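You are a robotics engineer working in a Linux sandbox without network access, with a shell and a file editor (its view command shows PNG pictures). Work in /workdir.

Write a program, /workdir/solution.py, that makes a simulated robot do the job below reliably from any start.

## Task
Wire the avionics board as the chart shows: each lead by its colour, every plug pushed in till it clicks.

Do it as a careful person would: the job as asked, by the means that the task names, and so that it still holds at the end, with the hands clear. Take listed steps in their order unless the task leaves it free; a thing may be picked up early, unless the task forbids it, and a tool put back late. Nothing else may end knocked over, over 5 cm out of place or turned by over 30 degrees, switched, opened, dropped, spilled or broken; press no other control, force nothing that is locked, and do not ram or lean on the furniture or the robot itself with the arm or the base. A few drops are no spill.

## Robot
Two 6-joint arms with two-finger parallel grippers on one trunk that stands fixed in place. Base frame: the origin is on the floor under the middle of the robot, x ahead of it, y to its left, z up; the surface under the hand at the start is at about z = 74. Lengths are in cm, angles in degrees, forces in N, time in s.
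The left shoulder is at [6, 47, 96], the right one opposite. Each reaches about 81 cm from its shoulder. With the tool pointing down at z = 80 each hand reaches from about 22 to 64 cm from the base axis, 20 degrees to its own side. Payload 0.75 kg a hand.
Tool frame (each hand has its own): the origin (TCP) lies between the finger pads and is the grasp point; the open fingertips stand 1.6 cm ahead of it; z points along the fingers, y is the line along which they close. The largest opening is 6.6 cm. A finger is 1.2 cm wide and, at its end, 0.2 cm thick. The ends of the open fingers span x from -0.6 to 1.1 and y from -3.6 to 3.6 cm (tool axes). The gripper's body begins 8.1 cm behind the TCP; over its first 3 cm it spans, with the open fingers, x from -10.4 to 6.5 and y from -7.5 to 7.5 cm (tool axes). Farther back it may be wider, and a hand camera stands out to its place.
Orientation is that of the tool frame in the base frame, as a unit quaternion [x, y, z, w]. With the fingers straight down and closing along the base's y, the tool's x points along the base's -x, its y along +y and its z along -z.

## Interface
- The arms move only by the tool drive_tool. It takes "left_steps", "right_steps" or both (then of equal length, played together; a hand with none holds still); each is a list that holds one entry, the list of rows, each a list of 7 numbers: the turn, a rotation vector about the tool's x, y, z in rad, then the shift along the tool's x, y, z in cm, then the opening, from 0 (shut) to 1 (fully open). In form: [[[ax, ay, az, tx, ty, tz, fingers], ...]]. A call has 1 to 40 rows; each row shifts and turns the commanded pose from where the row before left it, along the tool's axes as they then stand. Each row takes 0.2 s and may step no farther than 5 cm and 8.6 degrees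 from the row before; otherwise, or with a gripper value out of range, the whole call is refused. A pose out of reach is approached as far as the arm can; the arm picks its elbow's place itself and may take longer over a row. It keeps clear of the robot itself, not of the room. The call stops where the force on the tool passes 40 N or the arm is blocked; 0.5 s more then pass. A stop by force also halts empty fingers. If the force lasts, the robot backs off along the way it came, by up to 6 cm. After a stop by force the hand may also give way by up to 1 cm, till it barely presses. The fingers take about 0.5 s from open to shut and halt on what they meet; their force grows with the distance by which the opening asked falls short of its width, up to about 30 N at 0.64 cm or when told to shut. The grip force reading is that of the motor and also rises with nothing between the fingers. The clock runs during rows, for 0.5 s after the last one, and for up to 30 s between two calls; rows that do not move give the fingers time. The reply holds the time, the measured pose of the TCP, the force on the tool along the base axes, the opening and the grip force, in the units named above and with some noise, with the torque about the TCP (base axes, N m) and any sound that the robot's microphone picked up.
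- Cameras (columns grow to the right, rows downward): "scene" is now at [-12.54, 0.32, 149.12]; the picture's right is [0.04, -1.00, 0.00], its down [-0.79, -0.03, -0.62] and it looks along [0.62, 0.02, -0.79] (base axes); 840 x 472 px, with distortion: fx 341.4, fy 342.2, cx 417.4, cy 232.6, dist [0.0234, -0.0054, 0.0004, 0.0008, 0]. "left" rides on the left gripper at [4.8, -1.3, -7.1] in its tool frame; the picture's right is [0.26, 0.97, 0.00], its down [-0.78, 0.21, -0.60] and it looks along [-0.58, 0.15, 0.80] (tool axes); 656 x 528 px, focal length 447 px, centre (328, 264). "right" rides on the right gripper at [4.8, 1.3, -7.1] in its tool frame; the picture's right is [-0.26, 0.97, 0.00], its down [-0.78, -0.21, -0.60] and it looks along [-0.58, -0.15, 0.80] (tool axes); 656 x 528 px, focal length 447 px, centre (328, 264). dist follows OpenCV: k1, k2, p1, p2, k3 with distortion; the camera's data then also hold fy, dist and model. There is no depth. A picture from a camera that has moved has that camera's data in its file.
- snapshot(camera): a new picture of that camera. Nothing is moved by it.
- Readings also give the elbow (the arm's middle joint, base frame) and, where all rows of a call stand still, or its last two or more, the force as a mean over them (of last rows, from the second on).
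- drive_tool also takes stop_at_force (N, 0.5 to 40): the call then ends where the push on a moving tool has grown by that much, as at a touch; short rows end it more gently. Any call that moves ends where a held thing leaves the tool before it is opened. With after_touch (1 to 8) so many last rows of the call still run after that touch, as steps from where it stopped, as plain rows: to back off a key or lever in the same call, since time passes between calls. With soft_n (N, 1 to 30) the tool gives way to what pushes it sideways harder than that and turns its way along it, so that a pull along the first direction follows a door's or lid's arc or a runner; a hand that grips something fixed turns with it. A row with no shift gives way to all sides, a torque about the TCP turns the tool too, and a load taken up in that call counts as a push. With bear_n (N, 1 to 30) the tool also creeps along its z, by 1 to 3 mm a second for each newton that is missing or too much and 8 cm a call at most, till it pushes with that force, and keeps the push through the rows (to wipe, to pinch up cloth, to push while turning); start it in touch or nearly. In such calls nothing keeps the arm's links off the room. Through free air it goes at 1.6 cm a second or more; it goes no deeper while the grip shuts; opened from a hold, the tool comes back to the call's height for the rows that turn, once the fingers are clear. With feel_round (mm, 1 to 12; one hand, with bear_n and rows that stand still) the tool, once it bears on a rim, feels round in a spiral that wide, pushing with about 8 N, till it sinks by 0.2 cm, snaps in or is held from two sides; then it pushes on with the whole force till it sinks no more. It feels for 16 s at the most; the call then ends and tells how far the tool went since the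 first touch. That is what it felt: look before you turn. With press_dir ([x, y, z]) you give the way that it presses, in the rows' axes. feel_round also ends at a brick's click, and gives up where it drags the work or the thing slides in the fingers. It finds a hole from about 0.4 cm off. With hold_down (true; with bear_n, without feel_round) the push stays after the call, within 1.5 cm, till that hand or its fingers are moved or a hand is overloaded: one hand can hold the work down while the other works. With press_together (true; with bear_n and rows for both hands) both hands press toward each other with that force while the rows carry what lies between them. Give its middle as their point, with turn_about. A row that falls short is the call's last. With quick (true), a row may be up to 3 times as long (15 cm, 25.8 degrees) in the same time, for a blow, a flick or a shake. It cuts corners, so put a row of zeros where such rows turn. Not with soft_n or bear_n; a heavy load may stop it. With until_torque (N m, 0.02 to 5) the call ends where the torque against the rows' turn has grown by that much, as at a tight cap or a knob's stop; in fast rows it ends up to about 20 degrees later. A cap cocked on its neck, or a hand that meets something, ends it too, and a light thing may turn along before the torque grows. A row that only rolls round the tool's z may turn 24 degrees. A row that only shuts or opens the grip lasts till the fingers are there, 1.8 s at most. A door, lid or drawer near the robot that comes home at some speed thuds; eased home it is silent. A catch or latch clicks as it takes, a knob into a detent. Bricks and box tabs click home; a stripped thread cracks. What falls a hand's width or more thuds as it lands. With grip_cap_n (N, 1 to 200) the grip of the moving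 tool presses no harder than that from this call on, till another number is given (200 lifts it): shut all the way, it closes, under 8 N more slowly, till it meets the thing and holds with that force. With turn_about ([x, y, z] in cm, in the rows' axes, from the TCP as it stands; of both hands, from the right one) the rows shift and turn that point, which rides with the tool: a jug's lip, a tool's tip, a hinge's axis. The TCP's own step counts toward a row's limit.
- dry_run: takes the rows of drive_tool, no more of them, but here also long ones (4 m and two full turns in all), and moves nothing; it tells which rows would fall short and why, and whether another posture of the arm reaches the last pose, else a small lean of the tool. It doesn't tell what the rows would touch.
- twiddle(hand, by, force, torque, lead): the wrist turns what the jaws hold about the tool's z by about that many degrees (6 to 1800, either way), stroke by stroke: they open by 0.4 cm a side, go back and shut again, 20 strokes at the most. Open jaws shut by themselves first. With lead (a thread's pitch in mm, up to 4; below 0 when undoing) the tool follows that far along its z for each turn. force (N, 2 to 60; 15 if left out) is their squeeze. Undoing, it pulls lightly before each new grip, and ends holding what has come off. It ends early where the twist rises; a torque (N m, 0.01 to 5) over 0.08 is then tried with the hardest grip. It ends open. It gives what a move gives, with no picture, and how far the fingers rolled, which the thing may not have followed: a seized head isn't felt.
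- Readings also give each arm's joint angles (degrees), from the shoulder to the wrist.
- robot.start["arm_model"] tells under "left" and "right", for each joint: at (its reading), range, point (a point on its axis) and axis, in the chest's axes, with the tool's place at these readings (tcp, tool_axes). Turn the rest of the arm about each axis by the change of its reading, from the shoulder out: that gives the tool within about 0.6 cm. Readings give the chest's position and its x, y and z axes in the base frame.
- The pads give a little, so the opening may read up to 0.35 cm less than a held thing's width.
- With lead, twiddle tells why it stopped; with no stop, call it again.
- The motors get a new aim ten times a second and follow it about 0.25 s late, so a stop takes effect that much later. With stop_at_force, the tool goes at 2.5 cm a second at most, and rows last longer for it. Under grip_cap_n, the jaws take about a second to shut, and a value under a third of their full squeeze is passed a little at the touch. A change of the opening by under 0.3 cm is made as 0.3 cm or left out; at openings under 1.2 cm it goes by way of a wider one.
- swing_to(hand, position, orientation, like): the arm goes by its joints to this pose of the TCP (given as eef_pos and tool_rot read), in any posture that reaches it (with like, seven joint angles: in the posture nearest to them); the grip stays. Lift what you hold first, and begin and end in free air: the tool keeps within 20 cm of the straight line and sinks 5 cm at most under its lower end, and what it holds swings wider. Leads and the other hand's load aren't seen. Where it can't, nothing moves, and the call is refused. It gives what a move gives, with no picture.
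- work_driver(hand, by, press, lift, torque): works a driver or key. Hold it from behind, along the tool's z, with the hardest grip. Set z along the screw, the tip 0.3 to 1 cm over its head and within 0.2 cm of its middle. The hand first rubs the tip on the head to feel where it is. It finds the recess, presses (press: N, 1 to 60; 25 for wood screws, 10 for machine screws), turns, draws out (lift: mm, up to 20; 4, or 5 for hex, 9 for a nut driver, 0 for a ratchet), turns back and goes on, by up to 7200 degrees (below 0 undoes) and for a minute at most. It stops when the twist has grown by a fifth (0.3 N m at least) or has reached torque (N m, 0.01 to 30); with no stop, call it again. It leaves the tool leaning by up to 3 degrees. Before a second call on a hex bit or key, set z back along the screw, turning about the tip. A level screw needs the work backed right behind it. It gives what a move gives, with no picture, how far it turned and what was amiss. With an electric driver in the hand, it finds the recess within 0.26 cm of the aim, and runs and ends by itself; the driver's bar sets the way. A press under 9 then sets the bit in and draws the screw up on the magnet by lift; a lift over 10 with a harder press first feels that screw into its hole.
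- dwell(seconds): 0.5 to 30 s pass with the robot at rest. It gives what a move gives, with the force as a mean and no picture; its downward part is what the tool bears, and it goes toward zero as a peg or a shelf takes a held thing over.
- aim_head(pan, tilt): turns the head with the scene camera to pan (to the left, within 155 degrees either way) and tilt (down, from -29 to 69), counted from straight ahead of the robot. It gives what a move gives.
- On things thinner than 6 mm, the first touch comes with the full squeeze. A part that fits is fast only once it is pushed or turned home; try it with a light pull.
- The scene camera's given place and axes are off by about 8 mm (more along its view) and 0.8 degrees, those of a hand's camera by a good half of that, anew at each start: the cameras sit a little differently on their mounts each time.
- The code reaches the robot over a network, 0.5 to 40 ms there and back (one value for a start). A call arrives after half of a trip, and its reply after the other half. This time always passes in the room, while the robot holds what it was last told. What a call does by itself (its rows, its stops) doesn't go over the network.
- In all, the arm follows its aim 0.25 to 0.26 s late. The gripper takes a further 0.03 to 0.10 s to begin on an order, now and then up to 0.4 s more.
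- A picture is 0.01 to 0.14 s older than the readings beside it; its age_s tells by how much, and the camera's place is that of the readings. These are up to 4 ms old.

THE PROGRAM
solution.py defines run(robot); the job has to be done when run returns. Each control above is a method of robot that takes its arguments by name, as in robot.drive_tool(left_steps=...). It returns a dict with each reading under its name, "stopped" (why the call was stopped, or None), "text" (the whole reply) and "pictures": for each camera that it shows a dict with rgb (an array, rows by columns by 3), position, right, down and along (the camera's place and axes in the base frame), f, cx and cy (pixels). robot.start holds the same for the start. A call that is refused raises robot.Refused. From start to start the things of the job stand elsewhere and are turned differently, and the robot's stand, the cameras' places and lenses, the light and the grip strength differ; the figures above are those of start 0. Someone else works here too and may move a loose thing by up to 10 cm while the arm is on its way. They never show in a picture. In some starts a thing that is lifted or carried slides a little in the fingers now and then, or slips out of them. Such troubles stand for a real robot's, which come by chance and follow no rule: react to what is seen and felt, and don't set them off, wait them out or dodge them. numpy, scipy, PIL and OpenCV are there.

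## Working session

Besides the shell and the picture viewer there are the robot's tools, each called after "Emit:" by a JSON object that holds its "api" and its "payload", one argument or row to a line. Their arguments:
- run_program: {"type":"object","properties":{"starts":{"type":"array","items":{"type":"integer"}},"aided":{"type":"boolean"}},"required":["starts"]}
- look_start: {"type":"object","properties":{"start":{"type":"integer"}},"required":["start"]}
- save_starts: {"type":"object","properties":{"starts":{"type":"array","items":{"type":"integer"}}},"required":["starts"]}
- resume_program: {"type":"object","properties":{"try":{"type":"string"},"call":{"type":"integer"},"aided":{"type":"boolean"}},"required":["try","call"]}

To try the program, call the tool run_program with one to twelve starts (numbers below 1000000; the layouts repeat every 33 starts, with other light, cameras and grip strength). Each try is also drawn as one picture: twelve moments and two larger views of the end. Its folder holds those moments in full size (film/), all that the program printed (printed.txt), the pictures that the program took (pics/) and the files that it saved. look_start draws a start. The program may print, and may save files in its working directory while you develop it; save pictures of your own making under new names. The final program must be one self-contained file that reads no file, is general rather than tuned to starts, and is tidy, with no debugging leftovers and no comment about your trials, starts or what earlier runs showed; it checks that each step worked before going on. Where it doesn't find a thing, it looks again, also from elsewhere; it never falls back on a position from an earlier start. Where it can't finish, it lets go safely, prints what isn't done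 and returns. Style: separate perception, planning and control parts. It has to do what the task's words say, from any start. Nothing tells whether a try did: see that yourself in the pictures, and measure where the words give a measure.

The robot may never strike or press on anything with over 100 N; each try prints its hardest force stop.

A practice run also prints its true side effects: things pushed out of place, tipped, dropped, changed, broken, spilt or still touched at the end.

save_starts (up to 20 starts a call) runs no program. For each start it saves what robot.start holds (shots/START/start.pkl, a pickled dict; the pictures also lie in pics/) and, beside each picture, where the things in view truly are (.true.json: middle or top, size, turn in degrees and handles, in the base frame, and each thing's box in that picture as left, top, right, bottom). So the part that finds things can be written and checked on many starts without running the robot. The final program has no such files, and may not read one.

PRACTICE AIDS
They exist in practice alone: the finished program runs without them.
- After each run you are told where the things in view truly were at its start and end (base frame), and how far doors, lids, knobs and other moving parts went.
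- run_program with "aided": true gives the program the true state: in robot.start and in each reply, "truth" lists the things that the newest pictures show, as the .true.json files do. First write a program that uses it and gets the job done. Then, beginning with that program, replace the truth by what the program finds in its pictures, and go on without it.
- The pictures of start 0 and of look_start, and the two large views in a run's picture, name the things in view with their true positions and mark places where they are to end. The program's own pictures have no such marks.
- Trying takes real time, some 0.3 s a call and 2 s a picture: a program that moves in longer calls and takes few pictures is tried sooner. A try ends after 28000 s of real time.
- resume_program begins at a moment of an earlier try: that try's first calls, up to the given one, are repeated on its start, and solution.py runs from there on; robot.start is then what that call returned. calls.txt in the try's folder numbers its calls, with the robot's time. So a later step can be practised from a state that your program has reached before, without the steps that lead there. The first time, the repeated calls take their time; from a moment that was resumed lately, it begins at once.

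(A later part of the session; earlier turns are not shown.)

```bash
cd /workdir; cat src/h_skills.py
```

```text
# =============================================================================
# Skills: looking about, taking hold, pushing home
# =============================================================================

@dataclass
class Hold:
    """How a hand has its end of the lead: the plug's pose in the tool's frame, and whether it has only the cord."""
    grip: np.ndarray
    by_cord: bool = False

    @property
    def across(self):
        return abs(self.grip[1, 0]) > 0.7

    def cord_end(self):
        return PINCH if self.by_cord else carry(self.grip, CORD_END)

    def free_length(self):
        return CORD_LENGTH - (CORD_END[2] - CORD_GRIP[2]) * self.by_cord

    def width(self, plug):
        return CORD_WIDTH if self.by_cord else plug.thickness if self.across else plug.width

    def upright_tool(self, cord_end, azimuth):
        """The tool's pose that has the plug point down, with the cord leaving the hold at a place."""
        axes = upright((0, 0, 0), azimuth) @ inverse(pose(frame_along(self.grip[:3, 2], [0, 1, 0]), self.grip[:3, 3]))
        return shifted(axes, cord_end - carry(axes, self.cord_end()))


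def facing(plug_pose, azimuth):
    """A round plug's pose, rolled to suit a hand that comes along the azimuth."""
    return pose(frame_along(plug_pose[:3, 2], heading(azimuth + 90)), plug_pose[:3, 3])


def flipped(plug_pose):
    return plug_pose @ pose(rotation(np.pi * UP))


def cheapest(options, key=lambda option: option[0]):
    best = min(options, key=key, default=None)
    return None if best is None or key(best) == np.inf else best


def best_stance(stances):
    return cheapest(stances, lambda stance: stance.cost)


class Skills:
    """The single steps of the job. Each checks its own outcome and raises Setback if it failed."""

    def __init__(self, robot):
        self.robot, self.hands = robot, Hands(robot)
        self.calibration, self.arms = self.hands.calibration, self.hands.arms
        self.planner, self.lead, self.holds = None, None, {}

    # ---- getting about

    def stance_now(self, side):
        tool, arm = self.hands.tool(side), self.arms[side]
        return Stance(side, tool, arm.q, self.planner.balls(side, tool, arm.q, arm.gap), 0.0)

    def anchors(self):
        return [self.calibration.socket(name) - CORD_END for name in self.lead.sockets if name in self.planner.seated]

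    def overstretch(self, tools):
        ends = [carry(tools[side], hold.cord_end()) for side, hold in self.holds.items()] + self.anchors()
        length = min(hold.free_length() for hold in self.holds.values())
        return max((np.linalg.norm(a - b) - (length - 2) for a, b in permutations(ends, 2)), default=-9)

    def travel(self, tools, **options):
        """Takes hands to true poses by a free way."""
        goals = {side: self.hands.readings_for(side, tool) for side, tool in tools.items()}
        goals = {side: q for side, q in goals.items() if abs(q - self.arms[side].q).max() > np.radians(1.5)}
        if not goals:
            return
        legs = self.planner.route({side: arm.q for side, arm in self.arms.items()}, goals,
                                  {side: arm.gap for side, arm in self.arms.items()}, self.overstretch if self.holds else None)
        if legs is None:
            raise Setback("no free way for the " + " and ".join(goals) + " hand")
        for ends, lift in legs:
            self.hands.sweep(ends, lift, **options)
            self.check_holds()

    @staticmethod
    def rest_pose(side):
        return pose(tool_axes(-25 * OUTWARD[side], 0), (30, 36 * OUTWARD[side], 100))

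    def rest(self, *sides):
        self.travel({side: self.rest_pose(side) for side in sides})

    def viewing(self, side, target, axes, distance, dip=0.0):
        """Tool pose from which the camera sees a target at a distance, dip degrees under the picture's middle."""
        spot = carry(self.calibration.mount(side), distance * np.array([0, -np.sin(np.radians(dip)), np.cos(np.radians(dip))]))
        return pose(axes, target - axes @ spot)

    # ---- the board

    def find_board(self):
        for pan, tilt in ((0, 50), (-10, 44), (8, 56)):
            self.hands.absorb(self.robot.aim_head(pan=pan, tilt=tilt))
            picture = Picture(self.hands.snapshot("scene"))
            found = locate_board(picture, USUAL_TABLE_Z)
            if found is not None:
                self.calibration.place_board(found[0], found[1], USUAL_TABLE_Z + SOCKET_HEIGHT, found[2])
                return locate_table(picture, USUAL_TABLE_Z)
        raise Setback("the board is not to be seen")

    def measure_mount(self, side):
        for turn in (0, 25, -25, 50):
            if turn:
                self.travel({side: self.rest_pose(side) @ pose(rotation(UP * np.radians(turn)))})
            found = fit_fingers(Picture(self.hands.snapshot(side)), self.calibration.mounts[side], self.arms[side].gap)
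            if found:
                return self.calibration.place_camera(side, *found)
        raise Setback(f"the {side} camera doesn't show its fingertips")

    def study_board(self, side):
        """Looks at the board from several sides, which calibrates the arm."""
        middle, views, gains = self.calibration.board()[:3, 3], 0, []
        radial = azimuth_of(middle - self.arms[side].chain.shoulder)
        for turn, tilt, distance, dip in ((0, -5, 30, 0), (50, -15, 24, 0), (40, 42, 22, 16), (-35, 42, 22, 16), (-30, 5, 22, 0)):
            axes = tool_axes(radial + turn * OUTWARD[side], tilt)
            stance = best_stance(
                self.planner.stance(side, self.viewing(side, middle + [-back, aside * OUTWARD[side], 0], axes, distance, dip), FULL_GAP)
                for back in (0, 3) for aside in (2, 6, 10))
            if stance:
                self.travel({side: stance.tool})
                picture = self.hands.look(side)
                if self.calibration.observe(side, self.arms[side].q, picture, self.planner.free_sockets(), 5):
                    views += 1
                    gains.append(colour_gains(picture, self.calibration.board()))
        gains = [g for g in gains if g is not None]
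        if views < 3 or not gains:
            raise Setback(f"the {side} camera doesn't show the sockets")
        self.hands.gains[side] = self.hands.gains[side] * np.median(gains, 0)

    def get_ready(self):
        for side in SIDES:
            self.arms[side].opening = 1.0
        self.hands.sweep({side: self.hands.readings_for(side, self.rest_pose(side)) for side in SIDES}, lift=3)
        self.planner = Planner(self.calibration, self.find_board())
        for side in SIDES:
            self.measure_mount(side)
            self.study_board(side)
            self.rest(side)

    # ---- taking a lead from the table

    def survey(self, side, x, aside):
        """A picture from above of a place on the table, aside from the board's middle; None if the arm can't take one."""
        target = np.array([x, self.calibration.board()[1, 3] + OUTWARD[side] * aside, self.planner.table_z])
        stance = best_stance(
            self.planner.stance(side, self.viewing(side, target, tool_axes(turn * OUTWARD[side], tilt), 36), FULL_GAP)
            for turn in (10, -10, -30) for tilt in (-30, -20, -10, 0, 10))
        if stance is None:
            return None
        self.arms[side].opening = 1.0
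        self.travel({side: stance.tool, OTHER[side]: self.rest_pose(OTHER[side])})
        return self.hands.look(side)

    def table_grasps(self, side, sighting):
        """Costed ways to take a lying plug: the grip and the tool's pose."""
        plug = self.lead.plug
        direction = unit(sighting.pose[:3, 2] * [1, 1, 0])
        lying = pose(frame_along(direction, np.cross(direction, UP)), sighting.middle) @ pose(None, -MIDDLE)
        for slant, extra in ((SLANT, 0), (70, 16), (90, 14), (110, 18)):
            grip = grip_pose(PLUG_GRIP if slant == SLANT else MIDDLE, slant)
            tool = lying @ inverse(grip)
            lowest = carry(tool, np.vstack(finger_parts(0)))[:, 2].min()
            tool = shifted(tool, UP * max(0.0, sighting.middle[2] - plug.thickness / 2 + 0.03 - lowest))
            cost = extra + sum(self.planner.stance(side, shifted(tool, UP * up), plug.width + 1.3).cost for up in (0, 6)) / 2
            yield cost, inverse(tool) @ lying, tool

    def take_from_table(self, side, sighting):
        plug = self.lead.plug
        doubt = spread((0.25, 1.2, 1.2), (8, 3, 3))
        for height in (6, 2):
            grasp = cheapest(self.table_grasps(side, sighting))
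            if grasp is None:
                raise Setback("the plug lies out of reach")
            self.arms[side].opening = (plug.width + (2.5 if height > 3 else 1.3)) / FULL_GAP
            if height > 3:
                self.travel({side: shifted(grasp[2], UP * height), OTHER[side]: self.rest_pose(OTHER[side])})
            else:
                self.hands.move(side, shifted(grasp[2], UP * height))
            sighting = find_plug(self.hands.look(side), self.lead, Sighting(sighting.pose, doubt))
            if sighting is None:
                raise Setback("the plug isn't where it was")
            doubt = spread((0.15, 0.3, 0.3), (4, 3, 3))
        _, grip, tool = cheapest(self.table_grasps(side, sighting)) or grasp
        self.hands.settle(side, shifted(tool, UP * 1.2), PINCH, 0.2, 2)
        self.hands.move(side, tool, speed=5)
        self.hands.settle(side, tool, PINCH, 0.2, 2)
        self.close_on(side, Hold(inverse(self.hands.tool(side)) @ tool @ grip))
        self.hands.move(side, shifted(self.hands.tool(side), UP * 6), speed=10)
        self.measure_hold(side, self.hands.look(side))

    # ---- what is in hand

    def has_hold(self, side, hold):
        width = hold.width(self.lead.plug)
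        return width - 0.33 < self.arms[side].gap < width + 0.15

    def check_holds(self):
        for side, hold in list(self.holds.items()):
            if self.arms[side].gap < hold.width(self.lead.plug) - (0.33 if hold.by_cord else 0.55):
                del self.holds[side]
                raise Setback(f"the lead has slipped from the {side} hand")

    def close_on(self, side, hold):
        hold.grip[1, 3] = 0
        self.hands.set_gap(side, 0)
        if not self.has_hold(side, hold):
            gap = self.arms[side].gap
            self.hands.set_gap(side, self.lead.plug.width + 1.3)
            raise Setback(f"the {side} fingers closed to {gap:.2f} cm")
        self.holds[side] = hold

    def measure_hold(self, side, picture):
        """Updates where the plug sits in the fingers. Tells whether the picture showed it."""
        self.check_holds()
        hold, tool = self.holds[side], self.hands.tool(side)
        axis = unit(hold.grip[:3, 2] * [1, 0, 1])
        square = pose(frame_along(axis, [0, 1, 0]), hold.grip[:3, 3] * [1, 0, 1])
        if hold.across:
            square = square @ pose(rotation(UP * np.pi / 2))
        for shift, turn in ((0.25, 4), (0.5, 14)):
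            doubt = (spread((0.04, shift, shift), (turn, 1.5, 1.5)) if hold.across
                     else spread((shift, 0.04, shift), (1.5, turn, 1.5)))
            seen = find_plug(picture, self.lead, Sighting(tool @ square, doubt))
            if seen:
                hold.grip = inverse(tool) @ seen.pose
                return True
        return False

    def let_go(self, side):
        """Opens a hand and draws it back."""
        hold = self.holds.pop(side)
        self.hands.set_gap(side, hold.width(self.lead.plug) + (2 if hold.by_cord else 0.8))
        tool = self.hands.tool(side)
        self.hands.move(side, shifted(tool, -3.5 * tool[:3, 2] + 1.5 * UP), speed=10)

    # ---- from hand to hand

    def free_end(self, tool, hold):
        """Where the far plug should hang from a hand that alone has the lead."""
        plug = tool @ hold.grip
        middle = hanging_from(carry(tool, hold.cord_end()), -plug[:3, 2], hold.free_length())
        return upright(middle + UP * MIDDLE[2], azimuth_of(plug[:3, 1]) - 90)

    def hanging_grasps(self, side, plug_pose, grip, others, azimuths):
        """Stances in which a hand would have a hanging plug by this grip."""
        plugs = [facing(plug_pose, a) for a in azimuths] if self.lead.plug.round else [plug_pose, flipped(plug_pose)]
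        for plug in plugs:
            tool = plug @ inverse(grip)
            stance = self.planner.stance(side, tool, 4, others)
            if stance.cost < np.inf:
                stance.cost += self.planner.stance(side, self.stand_off(tool, 8), 4, others).cost / 2
            yield stance

    @staticmethod
    def stand_off(tool, distance):
        return shifted(tool, distance * (0.25 * UP - unit(tool[:3, 2] * [1, 1, 0])))

    def passing(self, holder, grip):
        """Tool poses for both hands, with the lead's free end over the board and the other hand on it by this grip."""
        hold, board, taker = self.holds[holder], self.calibration.board()[:3, 3], OTHER[holder]
        options = []
        for back, aside, azimuth in product((4, 9), (-5, 2, 9), range(-20, 101, 20)):
            axes = pose(tool_axes(-azimuth * OUTWARD[holder], 30))
            place = np.array([max(30, board[0] - back), board[1] + aside, board[2] + 15])
            stance = self.planner.stance(holder, shifted(axes, place - carry(self.free_end(axes, hold), MIDDLE)), 1.2)
            if stance.cost < 15:
                azimuths = -OUTWARD[taker] * np.arange(0, 101, 20)
                grasps = self.hanging_grasps(taker, self.free_end(stance.tool, hold), grip, [stance], azimuths)
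                options += [(stance.cost + grasp.cost, stance.tool, grasp.tool) for grasp in grasps]
        best = cheapest(options)
        if best is None:
            raise Setback("no place to pass the lead")
        return best[1:]

    def hoist(self, side, goal):
        """Lifts the lead to the goal's height, as near above where it lies as the arm can."""
        now = self.hands.tool(side)
        back = -(now @ self.holds[side].grip)[:3, 2] * [1, 1, 0]
        options = []
        for ahead, share, tilt in product((0, 8, 16), (0, 0.3, 0.6), (0, 15, 30)):
            place = (1 - share) * (now[:3, 3] + ahead * back) + share * goal[:3, 3]
            tool = pose(tool_axes(azimuth_of(now[:3, 1]) - 90, tilt), (*place[:2], goal[2, 3]))
            options.append((self.planner.stance(side, tool, 1.2).cost + 10 * share - 0.1 * ahead, tool))
        best = cheapest(options)
        if best:
            self.travel({side: best[1]}, speed=20, smooth=True)

    def pass_free_end(self, holder, wanted):
        """Lets the lead hang from one hand, and takes its free end with the other."""
        high, low = self.passing(holder, wanted.grip)
        if self.hands.tool(holder)[2, 3] < high[2, 3] - 8:
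            self.hoist(holder, high)
        self.travel({holder: high}, speed=20, smooth=True)
        expected = Sighting(self.free_end(self.hands.tool(holder), self.holds[holder]), spread((2, 2, 1.5), (4, 4, 25)))
        self.take_hanging(OTHER[holder], expected, wanted, low)

    def take_hanging(self, side, expected, wanted, tool):
        """Takes a plug that hangs about where expected, or its cord, from about this tool pose."""
        holder, azimuth = self.stance_now(OTHER[side]), azimuth_of(tool[:3, 2])
        sink = UP * (CORD_GRIP[2] - PLUG_GRIP[2]) * wanted.by_cord
        looks = ((10, None), (4.5, spread(0.5, (3, 3, 12))), (0, spread(0.25, (2, 2, 8))))
        for distance, doubt in looks[:2 if wanted.by_cord else 3]:
            self.arms[side].opening = (4.5 if distance > 5 else 3.5) / FULL_GAP
            if distance > 5:
                self.travel({side: shifted(self.stand_off(tool, distance), sink)})
            else:
                self.hands.move(side, shifted(self.stand_off(tool, distance), sink), speed=12)
            self.check_holds()
            seen = find_plug(self.hands.look(side), self.lead, expected if doubt is None else Sighting(expected.pose, doubt))
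            if seen is None:
                raise Setback("the hanging plug is not to be seen")
            stance = best_stance(self.hanging_grasps(side, seen.pose, wanted.grip, [holder], [azimuth]))
            if stance is None:
                raise Setback("the plug hangs out of reach")
            expected, tool = seen, stance.tool
        self.hands.settle(side, tool, PINCH, 0.2, 3)
        self.close_on(side, Hold(inverse(self.hands.tool(side)) @ tool @ wanted.grip, wanted.by_cord))
        if not wanted.by_cord:
            self.measure_hold(side, self.hands.look(side))

    def take_over(self, helper, wanted):
        """With one end seated, takes the plug that dangles under the helper's fingers; the helper lets go."""
        hold, taker, anchor = self.holds[helper], OTHER[helper], self.anchors()[0]
        options = []
        for bearing, (radius, height), azimuth in product(range(90, 271, 30), ((9, 10), (5, 12)), range(20, 121, 20)):
            place = anchor + radius * heading(bearing) + height * UP
            stance = self.planner.stance(helper, hold.upright_tool(place, -azimuth * OUTWARD[helper]), CORD_WIDTH)
            if stance.cost < 15:
                cord = np.column_stack([np.linspace(anchor, place, 8)[:6], np.zeros(6)])
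                for grasp in self.hanging_grasps(taker, stance.tool @ hold.grip, wanted.grip, [stance],
                                                 -OUTWARD[taker] * np.arange(0, 121, 20)):
                    if grasp.cost < np.inf:
                        options.append((stance.cost + grasp.cost + crowding(gap_between(grasp.balls, cord), -9, 3), stance.tool, grasp.tool))
        best = cheapest(options)
        if best is None:
            raise Setback("no place to take the plug over")
        self.travel({helper: best[1]}, speed=15)
        self.take_hanging(taker, Sighting(self.hands.tool(helper) @ hold.grip, spread(0.9, (8, 8, 25))), wanted, best[2])
        self.let_go(helper)
        self.rest(helper)

    def release_end(self, side):
        """With the lead in both hands, brings one hand under the other and lets its end hang."""
        keeper, hold = OTHER[side], self.holds[side]
        high, low = self.passing(keeper, grip_pose(PLUG_GRIP, SLANT))
        end = carry(self.free_end(high, self.holds[keeper]), CORD_END)
        low = shifted(low, end - carry(low, hold.cord_end()))
        if self.hands.tool(side)[2, 3] > self.hands.tool(keeper)[2, 3] - 8:
            level = (high[2, 3] - low[2, 3]) / 2
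            self.travel({keeper: shifted(high, [0, 7 * OUTWARD[keeper], -level]), side: shifted(low, [0, 7 * OUTWARD[side], level])})
        self.travel({keeper: high, side: low}, speed=12)
        self.let_go(side)

    # ---- plugging in

    def seatings(self, side, socket, grip, seated):
        """Stances with a plug in this grip home in the socket."""
        board = azimuth_of(self.calibration.board()[:3, 0])
        if self.lead.plug.round:
            grip = pose(frame_along(grip[:3, 2], [0, 1, 0]), grip[:3, 3])
        gap = Hold(grip).width(self.lead.plug) + 0.5
        for azimuth in range(-100, 101, 10) if self.lead.plug.round else (0, 180):
            tool = upright(self.calibration.socket(socket), board + azimuth) @ inverse(grip)
            yield self.planner.stance(side, tool, gap, seated=seated)

    def waiting_places(self, side, holds, working):
        """Costed poses in which a hand keeps its end near while the other works in the given stance."""
        hold, now = holds[side], self.hands.tool(side)[:3, 3]
        others = [working] + [self.planner.stance(working.side, shifted(working.tool, up * UP - back * working.tool[:3, 2]), 2)
                              for up, back in ((7, 0), (1.5, 3.5))]
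        anchor = carry(working.tool, holds[working.side].cord_end())
        rings = ((12, 8), (9, 11)) if hold.by_cord else ((14, 6), (12, 10))
        for bearing, (radius, height), azimuth in product(range(30, 211, 30), rings, range(-10, 111, 30)):
            place = anchor + radius * heading(bearing * OUTWARD[side]) + height * UP
            stance = self.planner.stance(side, hold.upright_tool(place, -azimuth * OUTWARD[side]), 1.2, others)
            yield stance.cost + 0.05 * np.linalg.norm(place - now), stance.tool

    def plug_in(self, side, socket):
        working = best_stance(self.seatings(side, socket, self.holds[side].grip, self.planner.seated))
        if working is None:
            raise Setback(f"the {side} hand can't get at {socket}")
        goals = {side: shifted(working.tool, 7 * UP), OTHER[side]: self.rest_pose(OTHER[side])}
        if OTHER[side] in self.holds:
            waiting = cheapest(self.waiting_places(OTHER[side], self.holds, working))
            if waiting is None:
                raise Setback("no room for the other hand")
            goals[OTHER[side]] = waiting[1]
        self.travel(goals, speed=15)
        self.push_home(side, socket, working.tool)
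        self.let_go(side)
        self.rest(side)

    def push_home(self, side, socket, tool):
        """From above the socket: sees where plug and socket are, and pushes the plug in till it clicks."""
        plug, hold = self.lead.plug, self.holds[side]
        azimuth = azimuth_of((tool @ hold.grip)[:3, 1]) - 90

        def above(height):
            return upright(self.calibration.socket(socket) + (plug.pin_length + height) * UP, azimuth) @ inverse(hold.grip)

        def depth():
            return (self.calibration.socket(socket) - carry(self.hands.tool(side) @ hold.grip, plug.tip))[2]

        for attempt in range(5):
            self.hands.move(side, above(0.9), speed=10)
            picture = self.hands.look(side)
            if not self.measure_hold(side, picture):
                raise Setback("the plug is not to be seen in the fingers")
            self.calibration.observe(side, self.arms[side].q, picture, [socket], 1)
            tip, clicks = carry(hold.grip, plug.tip), self.hands.clicks
            self.hands.settle(side, above(0.25), tip, 0.13)
            self.hands.move(side, above(-0.15))
            for newtons in (4, 9, 15, 21, 27, 33):
                self.hands.press(side, above(-max(depth(), 0.1)), tip, newtons)
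                if self.hands.clicks > clicks or (newtons > 10 and depth() < 0.4):
                    break
            self.hands.relax(side)
            if self.hands.clicks > clicks:
                self.planner.seated[socket] = plug
                return
        self.hands.move(side, above(4), speed=8)
        raise Setback(f"no click from {socket}")
```

```bash
cd /workdir; cat src/i_job.py dbg.py exp.py dev.py fake.py show.py
```

```text
# =============================================================================
# The job
# =============================================================================

@dataclass
class Plan:
    """Which hand plugs into which socket first, and how each hand has to hold the lead for that."""
    cost: float
    side: str
    socket: str
    holds: dict


class Job(Skills):
    """Decides each next step from what is in the hands and in the sockets."""
    NEW_GRIP_COST, TAKE_OVER_COST = 25, 12
    # Places to look for a lead, nearest first: x, and the distance aside from the board's middle.
    LOOKOUTS = (((39, 27), (39, 40)), ((27, 22), (27, 42), (54, 27), (54, 44)), ((28, 6), (42, 8), (40, 54)))

    def __init__(self, robot):
        super().__init__(robot)
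        self.surveys, self.failed_grasps = {}, []

    def open_sockets(self):
        return [name for name in self.lead.sockets if name not in self.planner.seated]

    # ---- choosing

    def new_holds(self):
        return [Hold(grip_pose(PLUG_GRIP, SLANT, across)) for across in ([False] if self.lead.plug.round else [False, True])]

    def possible_holds(self, side, by_cord):
        """Costed holds of a kind: the one that the hand has, and those that it could take."""
        present = self.holds.get(side)
        new = [Hold(grip_pose(CORD_GRIP, CORD_SLANT), True)] if by_cord else self.new_holds()
        return [(self.NEW_GRIP_COST * bool(present), hold) for hold in new] + [(0, present)] * bool(present and present.by_cord == by_cord)

    def easiest_seating(self, side, socket, holds, seated):
        """The cheapest of the costed holds for a socket: cost, hold and stance."""
        options = ((cost + stance.cost, hold, stance) for cost, hold in holds for stance in self.seatings(side, socket, hold.grip, seated))
        return cheapest(options) or (np.inf, None, None)

    def plan(self):
        options = []
        for (first, second), side in product(permutations(self.lead.sockets), SIDES):
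            other, then = OTHER[side], {**self.planner.seated, first: self.lead.plug}
            cost, hold, stance = self.easiest_seating(side, first, self.possible_holds(side, False), self.planner.seated)
            if stance is None:
                continue
            extra, cord = cheapest(self.possible_holds(other, True))
            alone = self.easiest_seating(side, second, [(extra + self.TAKE_OVER_COST, new) for new in self.new_holds()], then)
            shared = self.easiest_seating(other, second, self.possible_holds(other, False), then)
            for more, helping in ((alone[0], cord), shared[:2]):
                options.append((cost + more, stance, first, {side: hold, other: helping}))
        best = Plan(np.inf, None, None, None)
        for cost, stance, socket, holds in sorted(options, key=lambda option: option[0]):
            if cost < best.cost:
                cost += min(waiting for waiting, _ in self.waiting_places(OTHER[stance.side], holds, stance))
                if cost < best.cost:
                    best = Plan(cost, stance.side, socket, holds)
        if best.cost == np.inf:
            raise Setback("the hands can't get at the sockets")
        return best

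    def lying_options(self, picture):
        for sighting in lying_plugs(picture, self.lead, self.planner.table_z):
            failures = sum(np.linalg.norm(place - sighting.middle) < 2 for place in self.failed_grasps)
            doubt = 15 * (1 - sighting.mark) + 8 * clutter(picture, self.lead, sighting) + 8 * failures
            for side in SIDES:
                yield doubt + min(grasp[0] for grasp in self.table_grasps(side, sighting)), side, sighting

    def fetch(self):
        """Finds the lead and takes the plug that is easiest to get at."""
        options = []
        for places in self.LOOKOUTS:
            for lookout in product(SIDES, places):
                if lookout not in self.surveys:
                    self.surveys[lookout] = self.survey(lookout[0], *lookout[1])
                if self.surveys[lookout] is not None:
                    options += self.lying_options(self.surveys[lookout])
            best = cheapest(options)
            if best:
                break
        try:
            if best is None:
                raise Setback("the lead is not to be seen")
            self.failed_grasps.append(best[2].middle)
            self.take_from_table(best[1], best[2])
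        except Setback:
            self.surveys.clear()
            raise

    # ---- doing

    def next_step(self):
        self.check_holds()
        sockets = self.open_sockets()
        if not self.holds:
            return self.fetch()
        side, hold = next(iter(self.holds.items()))
        if len(sockets) == 1:
            if not hold.by_cord:
                return self.plug_in(side, sockets[0])
            wanted = self.easiest_seating(OTHER[side], sockets[0], [(0, new) for new in self.new_holds()], self.planner.seated)[1]
            return self.take_over(side, wanted)
        plan = self.plan()
        if len(self.holds) == 1:
            return self.pass_free_end(side, plan.holds[OTHER[side]])
        for side in reversed(list(self.holds)):
            if plan.holds[side] is not self.holds[side]:
                return self.release_end(side)
        self.plug_in(plan.side, plan.socket)

    def recover(self):
        """Takes the push off, and gets the empty hands out of the way."""
        for side in SIDES:
            self.hands.relax(side)
            if side not in self.holds:
                tool = self.hands.tool(side)
                if tool[2, 3] < self.rest_pose(side)[2, 3] - 3:
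                    self.hands.move(side, shifted(tool, 3 * UP - 4 * tool[:3, 2]), speed=10)
                self.rest(side)

    def wire(self, lead):
        """Plugs in both ends of a lead. Tells whether that worked."""
        self.lead, self.failed_grasps = lead, []
        setbacks, shaken = 0, False
        for _ in range(30):
            try:
                if shaken:
                    shaken = False
                    self.recover()
                if not self.open_sockets() or setbacks > 3:
                    break
                self.next_step()
            except Setback as setback:
                print(f"{lead.colour} lead: {setback}")
                setbacks, shaken = setbacks + 1, True
        for side in list(self.holds):
            self.let_go(side)
        return not self.open_sockets()


def run(robot):
    job = Job(robot)
    job.get_ready()
    for lead in CHART:
        if not job.wire(lead):
            print(f"Not done: the {lead.colour} lead.")
    job.rest(*SIDES)

# ---- debugging hooks (development only)
import pickle, time, traceback
np.set_printoptions(precision=2, suppress=True, linewidth=200)
LOG = []; D = {'n': 0, 't': 0, 'truth': None, 'calls': 0}; OUT = open('dbg.txt', 'w')
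_print = print
def say(*a): _print('%5.0f c%d' % (D['t'], D['calls']), *a, file=OUT, flush=True)
def print(*a): say('!!', *a)
class Spy:
    def __init__(s, robot): s._r = robot; s.start = robot.start; s.Refused = robot.Refused
    def __getattr__(s, name):
        f = getattr(s._r, name)
        def call(**kw):
            r = f(**kw); D['calls'] += 1; D['t'] = r.get('t', D['t'])
            if name == 'snapshot':
                D['n'] += 1; D['truth'] = r.get('truth'); p = r['pictures'][kw['camera']]
                D['meta'] = {k: v for k, v in p.items() if k != 'rgb'}; D['cam'] = kw['camera']
            else:
                ex = [l for l in r['text'].split('\n') if l and not l.startswith(('t:', 'left_', 'right_', 'chest', 'head ', 'left joints', 'right joints'))]
                if ex: say('>>', ' | '.join(ex)[:230])
                LOG.append(('call', D['calls'], name, {k: v for k, v in r.items() if k not in ('pictures', 'truth', 'text')}))
            return r
        return call
_read = Arm.read
def read(s, reply):
    c, q0, dr = s.commanded, s.q, s.driven.copy(); _read(s, reply)
    if c is not None: LOG.append(('arm', D['calls'], s.side, dict(cmd=c, q0=q0, q=s.q, after=s.commanded, driven=dr, pressing=s.pressing, w=s.wrench, J=s.chain.jacobian(s.q)[1])))
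Arm.read = read
_look = Hands.look
def look(s, side):
    p = _look(s, side); p.n = D['n']; p.truth = D['truth']; p.call = D['calls']
    LOG.append(('look', D['n'], dict(side=side, call=D['calls'], meta=D['meta'], pose=p.pose, gains=s.gains[side], mount=s.calibration.mount(side), gap=s.arms[side].gap, q=s.arms[side].q, truth=D['truth'], board=s.calibration.board(), tool=s.tool(side))))
    return p
Hands.look = look
def true_plug(p, lead, middle):
    ts = [t for t in (p.truth or []) if t['name'] == lead.colour + ' plug']
    return min(ts, key=lambda t: np.linalg.norm(np.array(t['centre']) - middle), default=None)
_find = find_plug
def find_plug(p, lead, expected):
    s = _find(p, lead, expected); LOG.append(('find', p.n, lead.colour, (expected.pose, expected.covariance), s and (s.pose, s.covariance, s.mark)))
    if s is None: say('  pic', p.n, 'NO', lead.colour, 'expected', expected.middle); return s
    c = carry(s.pose, (lead.plug.tip + CORD_END) / 2); t = true_plug(p, lead, c)
    say('  pic', p.n, 'mark %.2f' % s.mark, 'at', s.middle, 'moved', s.middle - expected.middle, 'tilt %.0f' % angle_between(s.pose[:3, 2], -UP),
        '' if lead.plug.round else 'roll %.0f' % np.degrees(twist_between(expected.pose, s.pose)[5]), *(('err', c - t['centre'], t['tilt']) if t else ()))
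    return s
_lying = lying_plugs
def lying_plugs(p, lead, z):
    f = _lying(p, lead, z)
    for s in f: LOG.append(('find', p.n, lead.colour, (s.pose, s.covariance), (s.pose, s.covariance, s.mark)))
    if f: say('  pic', p.n, 'lying', *[(s.middle[:2].round(1).tolist(), round(azimuth_of(s.pose[:3, 2])), round(s.mark, 2), round(float(clutter(p, lead, s)), 1)) for s in f])
    return f
_observe = Calibration.observe
def observe(s, side, q, p, names, least):
    before = inverse(s.tool(side, q)) @ s.board(); n = _observe(s, side, q, p, names, least)
    at = [*SOCKETS[names[0]], 0] if len(names) == 1 else [0, 0, 0]
    if least < 5 or n < 5: say('  pic', p.n, side, 'sockets', n, 'shift', s.tool(side, q)[:3, :3] @ (carry(inverse(s.tool(side, q)) @ s.board(), at) - carry(before, at)))
    return n
Calibration.observe = observe
_close = Skills.close_on
def close_on(s, side, hold):
    try: _close(s, side, hold)
    finally: say('  closed', side, s.arms[side].gap, 'grip', carry(hold.grip, CORD_GRIP if hold.by_cord else PLUG_GRIP), 'slant %.0f' % angle_between(hold.grip[:3, 2], UP), 'az %.0f' % azimuth_of(s.hands.tool(side)[:3, 2]), 'across' * bool(hold.across))
Skills.close_on = close_on
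_measure = Skills.measure_hold
def measure_hold(s, side, p):
    ok = _measure(s, side, p); g = s.holds[side].grip; say('  hold', side, ok, carry(g, PLUG_GRIP), 'slant %.0f' % angle_between(g[:3, 2], UP), 'gap', s.arms[side].gap); return ok
Skills.measure_hold = measure_hold
_settle = Hands.settle
def settle(s, side, tool, point, *a):
    c = D['calls']; _settle(s, side, tool, point, *a); LOG.append(('settle', D['calls'] - c, carry(s.tool(side), point) - carry(tool, point)))
    if a and a[0] < .18: say('  settled', D['calls'] - c, carry(s.tool(side), point) - carry(tool, point), 'az %.0f' % azimuth_of(tool[:3, 2]), 'q', np.degrees(s.arms[side].q).round())
Hands.settle = settle
_press = Hands.press
def press(s, side, tool, point, newtons):
    def tip(): return carry(s.tool(side), point) - np.r_[carry(tool, point)[:2], s.calibration.board()[2, 3]]
    b = tip()
    try: _press(s, side, tool, point, newtons)
    finally: say('  press', newtons, *(('from', b) if newtons < 5 else ()), 'tip', tip(), 'turn', np.degrees(twist_between(tool, s.tool(side))[3:]).round(1), 'F', s.arms[side].wrench[:3], 'gap', s.arms[side].gap)
Hands.press = press
def trace(name):
    f = getattr(Job, name)
    def g(s, *a):
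        say(name.upper(), s.lead and s.lead.colour, *[x for x in a if isinstance(x, (str, int))], *['cord' if x.by_cord else 'across' if x.across else 'plug' for x in a if isinstance(x, Hold)]); r = f(s, *a)
        if name == 'plan': say('  plan %.1f' % r.cost, r.side, r.socket, {k: 'cord' if h.by_cord else 'across' if h.across else 'plug' for k, h in r.holds.items()})
        return r
    setattr(Job, name, g)
for name in ('take_from_table', 'pass_free_end', 'take_over', 'release_end', 'plug_in', 'plan', 'recover', 'lay_down', 'unplug'):
    if hasattr(Job, name): trace(name)
def dump(k=None, name='log.pkl'):
    st = k and dict(state=k.calibration.state, cov=k.calibration.covariance, mounts=k.calibration.mounts, gains=k.hands.gains, wall=k.planner and k.planner.wall_y)
    pickle.dump((LOG, st), open(name, 'wb'))
def scene(k): k.hands.snapshot('scene'); say('  pic', D['n'], 'scene')
def overview(k):
    for side in SIDES[1:]:
        k.arms[side].opening = 1.0
        k.travel({side: k.viewing(side, k.calibration.board()[:3, 3] + 3 * UP, tool_axes(-20 * OUTWARD[side], 15), 32, 10)}); say('  pic', k.hands.look(side).n, 'overview'); k.rest(side)
def run(robot):
    n = start_number(robot); k = Job(Spy(robot)); t0 = time.time()
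    _lg = Skills.let_go
    def let_go(s, side):
        s.hands.look(side); _lg(s, side); say('  pic', s.hands.look(side).n, 'after let go')
    Skills.let_go = let_go
    try:
        k.get_ready(); say('board', k.calibration.state[:4], 'wall', k.planner.wall_y)
        for lead in (CHART[n % 8],):
            say('RESULT', lead.colour, k.wire(lead)); scene(k)
        k.rest(*SIDES); overview(k)
    except Exception: say(traceback.format_exc())
    finally: dump(k); say('real', time.time() - t0)
import pickle,glob,json,sys,os,time
for f in sorted(glob.glob('/workdir/src/[0a-y]_*.py')): exec(compile(open(f).read(),f,'exec'))
np.set_printoptions(precision=2,suppress=True,linewidth=160)
def load(f): return pickle.load(open(f,'rb'))
def bgr(pic): return pic.rgb[:,:,::-1].clip(0,255).astype('u1').copy()
def draw_outline(im,pic,parts,T,col=(0,0,255),s=1):
    P,N,k=outline(pic,parts,T,120)
    for u in pic.pixels(carry(T,P)):
        if np.abs(u).max()<3000: cv2.circle(im,tuple(int(a) for a in (u+.5)*s*16-8),8,col,-1,cv2.LINE_AA,4)
def read_tool(r,h): return pose(Rotation.from_quat(r[h+'_tool_rot']).as_matrix(),r[h+'_eef_pos'])
def grid(ims,cols,scale=1,out='v/m.png'):
    ims=[cv2.resize(i,None,fx=scale,fy=scale,interpolation=cv2.INTER_AREA) for i in ims]
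    H=max(i.shape[0] for i in ims);W=max(i.shape[1] for i in ims)
    ims=[np.pad(i,((0,H-i.shape[0]),(0,W-i.shape[1]),(0,0))) for i in ims]
    ims+=[ims[0]*0]*(-len(ims)%cols)
    cv2.imwrite(out,np.vstack([np.hstack(ims[i:i+cols]) for i in range(0,len(ims),cols)]))
class Run:
    def __init__(s,name):
        s.dir=glob.glob(f'runs/{name}*')[0]; s.log,s.st=load(s.dir+'/log.pkl')
        s.looks={e[1]:e[2] for e in s.log if e[0]=='look'}; s.finds=[e[1:] for e in s.log if e[0]=='find']
        s.files=[f for f in sorted(glob.glob(s.dir+'/pics/*.png')) if not os.path.basename(f).startswith('000')]
    def raw(s,n): return cv2.imread(s.files[n-1])
    def pic(s,n):
        L=s.looks[n]; p=Picture({**L['meta'],'rgb':s.raw(n)[:,:,::-1]},L['gains']); p.pose=L['pose']; hide_fingers(p,L['mount'],L['gap']); return p
    def show(s,n,mask=False):
        if n not in s.looks: im=s.raw(n); im=cv2.resize(im[60:324,256:584],None,fx=2,fy=2,interpolation=cv2.INTER_CUBIC)
        else:
            p=s.pic(n); im=bgr(p)
            if mask: im[cv2.morphologyEx(p.hidden,cv2.MORPH_GRADIENT,np.ones((2,2)))>0]=(0,255,255)
            for m,col,e,r in s.finds:
                if m==n:
                    plug=[l for l in CHART if l.colour==col][0].plug
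                    draw_outline(im,p,plug.parts,inverse(p.pose)@(r[0] if r else e[0]),(255,255,0) if r else (255,0,255))
            P=carry(inverse(p.pose)@s.looks[n]['board'],[(*v,0) for v in SOCKETS.values()])
            for u in p.pixels(P[P[:,2]>3]): cv2.drawMarker(im,tuple(int(a) for a in np.rint(u)),(0,0,255),cv2.MARKER_CROSS,7)
            im=im[::-1,::-1].copy()
        cv2.putText(im,str(n),(5,25),0,.9,(0,0,255),2); return im
def scatter(x,y,c=None,title='',W=250,H=300,ylim=None):
    im=np.full((H,W,3),255,'u1'); x0,x1=x.min(),x.max(); y0,y1=ylim or (y.min(),y.max())
    X=lambda v:int(10+(v-x0)/(x1-x0+1e-9)*(W-20)); Y=lambda v:int(H-10-(v-y0)/(y1-y0+1e-9)*(H-35))
    cv2.line(im,(X(0),0),(X(0),H),(180,)*3); cv2.line(im,(0,Y(0)),(W,Y(0)),(180,)*3)
    for i in range(len(x)): cv2.circle(im,(X(x[i]),Y(y[i])),1,(0,0,0) if c is None else (0,0,255) if c[i]>0 else (255,0,0),-1)
    cv2.putText(im,f'{title} x{x0:.1f}..{x1:.1f} y{y0:.1f}..{y1:.1f}',(2,14),0,.42,(0,90,0)); cv2.rectangle(im,(0,0),(W-1,H-1),(0,0,0)); return im
# kinematic stand-in for the robot: catches plain programming errors before a real run
exec(open('dev.py').read())
d=load('shots/17/start.pkl')
class Fake:
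    start=d
    class Refused(Exception): pass
    def __init__(s): s.r={k:v for k,v in d.items() if k!='pictures'}; s.r['stopped']=None; s.r['text']=''; s.ch={h:Chain(d['arm_model'][h],pose(None,[0,0,96])) for h in SIDES}
    def snapshot(s,camera): return {'pictures':d['pictures']}
    def aim_head(s,**k): return s.r
    def dwell(s,**k): return s.r
    def drive_tool(s,**k):
        for h in SIDES:
            if h+'_steps' in k:
                T=read_tool(s.r,h); q=np.radians(s.r[h+'_joint angles']); m=s.ch[h].moving; assert len(k[h+'_steps'][0])<=40
                for w in k[h+'_steps'][0]: T=nudged(T,np.r_[w[3:6],w[:3]]); q[m]=s.ch[h].solve(T,q[m])
                s.r[h+'_eef_pos']=T[:3,3]; s.r[h+'_tool_rot']=Rotation.from_matrix(T[:3,:3]).as_quat(); s.r[h+'_joint angles']=np.degrees(q); s.r[h+'_finger_gap']=w[6]*6.6 or GAP[h]
        s.r['t']+=.5+.2*len(k.get('left_steps',k.get('right_steps'))[0]); s.r['heard']='snap'
        return dict(s.r)
Calibration.observe=lambda *a:9
colour_gains=lambda *a:np.ones(3)
find_plug=lambda p,l,e:Sighting(e.pose,e.covariance,1)
lying_plugs=lambda p,l,z:[Sighting(pose(frame_along([-1,0,0],[0,-1,0]),(27,38,74.6)),None,1)]
exec(open('keys.py').read()); start_number=lambda r:int(sys.argv[2]); clutter=lambda *a:0
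lying_plugs=lambda p,l,z:[Sighting(pose(frame_along([-1,0,0],[0,-1,0]),(27,38 if l.colour in 'orange yellow white black' else -40,74.6)),None,1)]
exec(open('dbg.py').read()); GAP={}
_c=Skills.close_on
def c_(s,side,hold): GAP[side]=hold.width(s.lead.plug)-.15; _c(s,side,hold)
Skills.close_on=c_
exec(open(sys.argv[1]).read()); t=time.time(); run(Fake()); print('cpu',time.time()-t)
exec(open('dev.py').read())
r=Run(sys.argv[1]); grid([r.show(int(n),'m' in sys.argv[2]) for n in sys.argv[4:]],int(sys.argv[2].strip('m')),float(sys.argv[3]))
```

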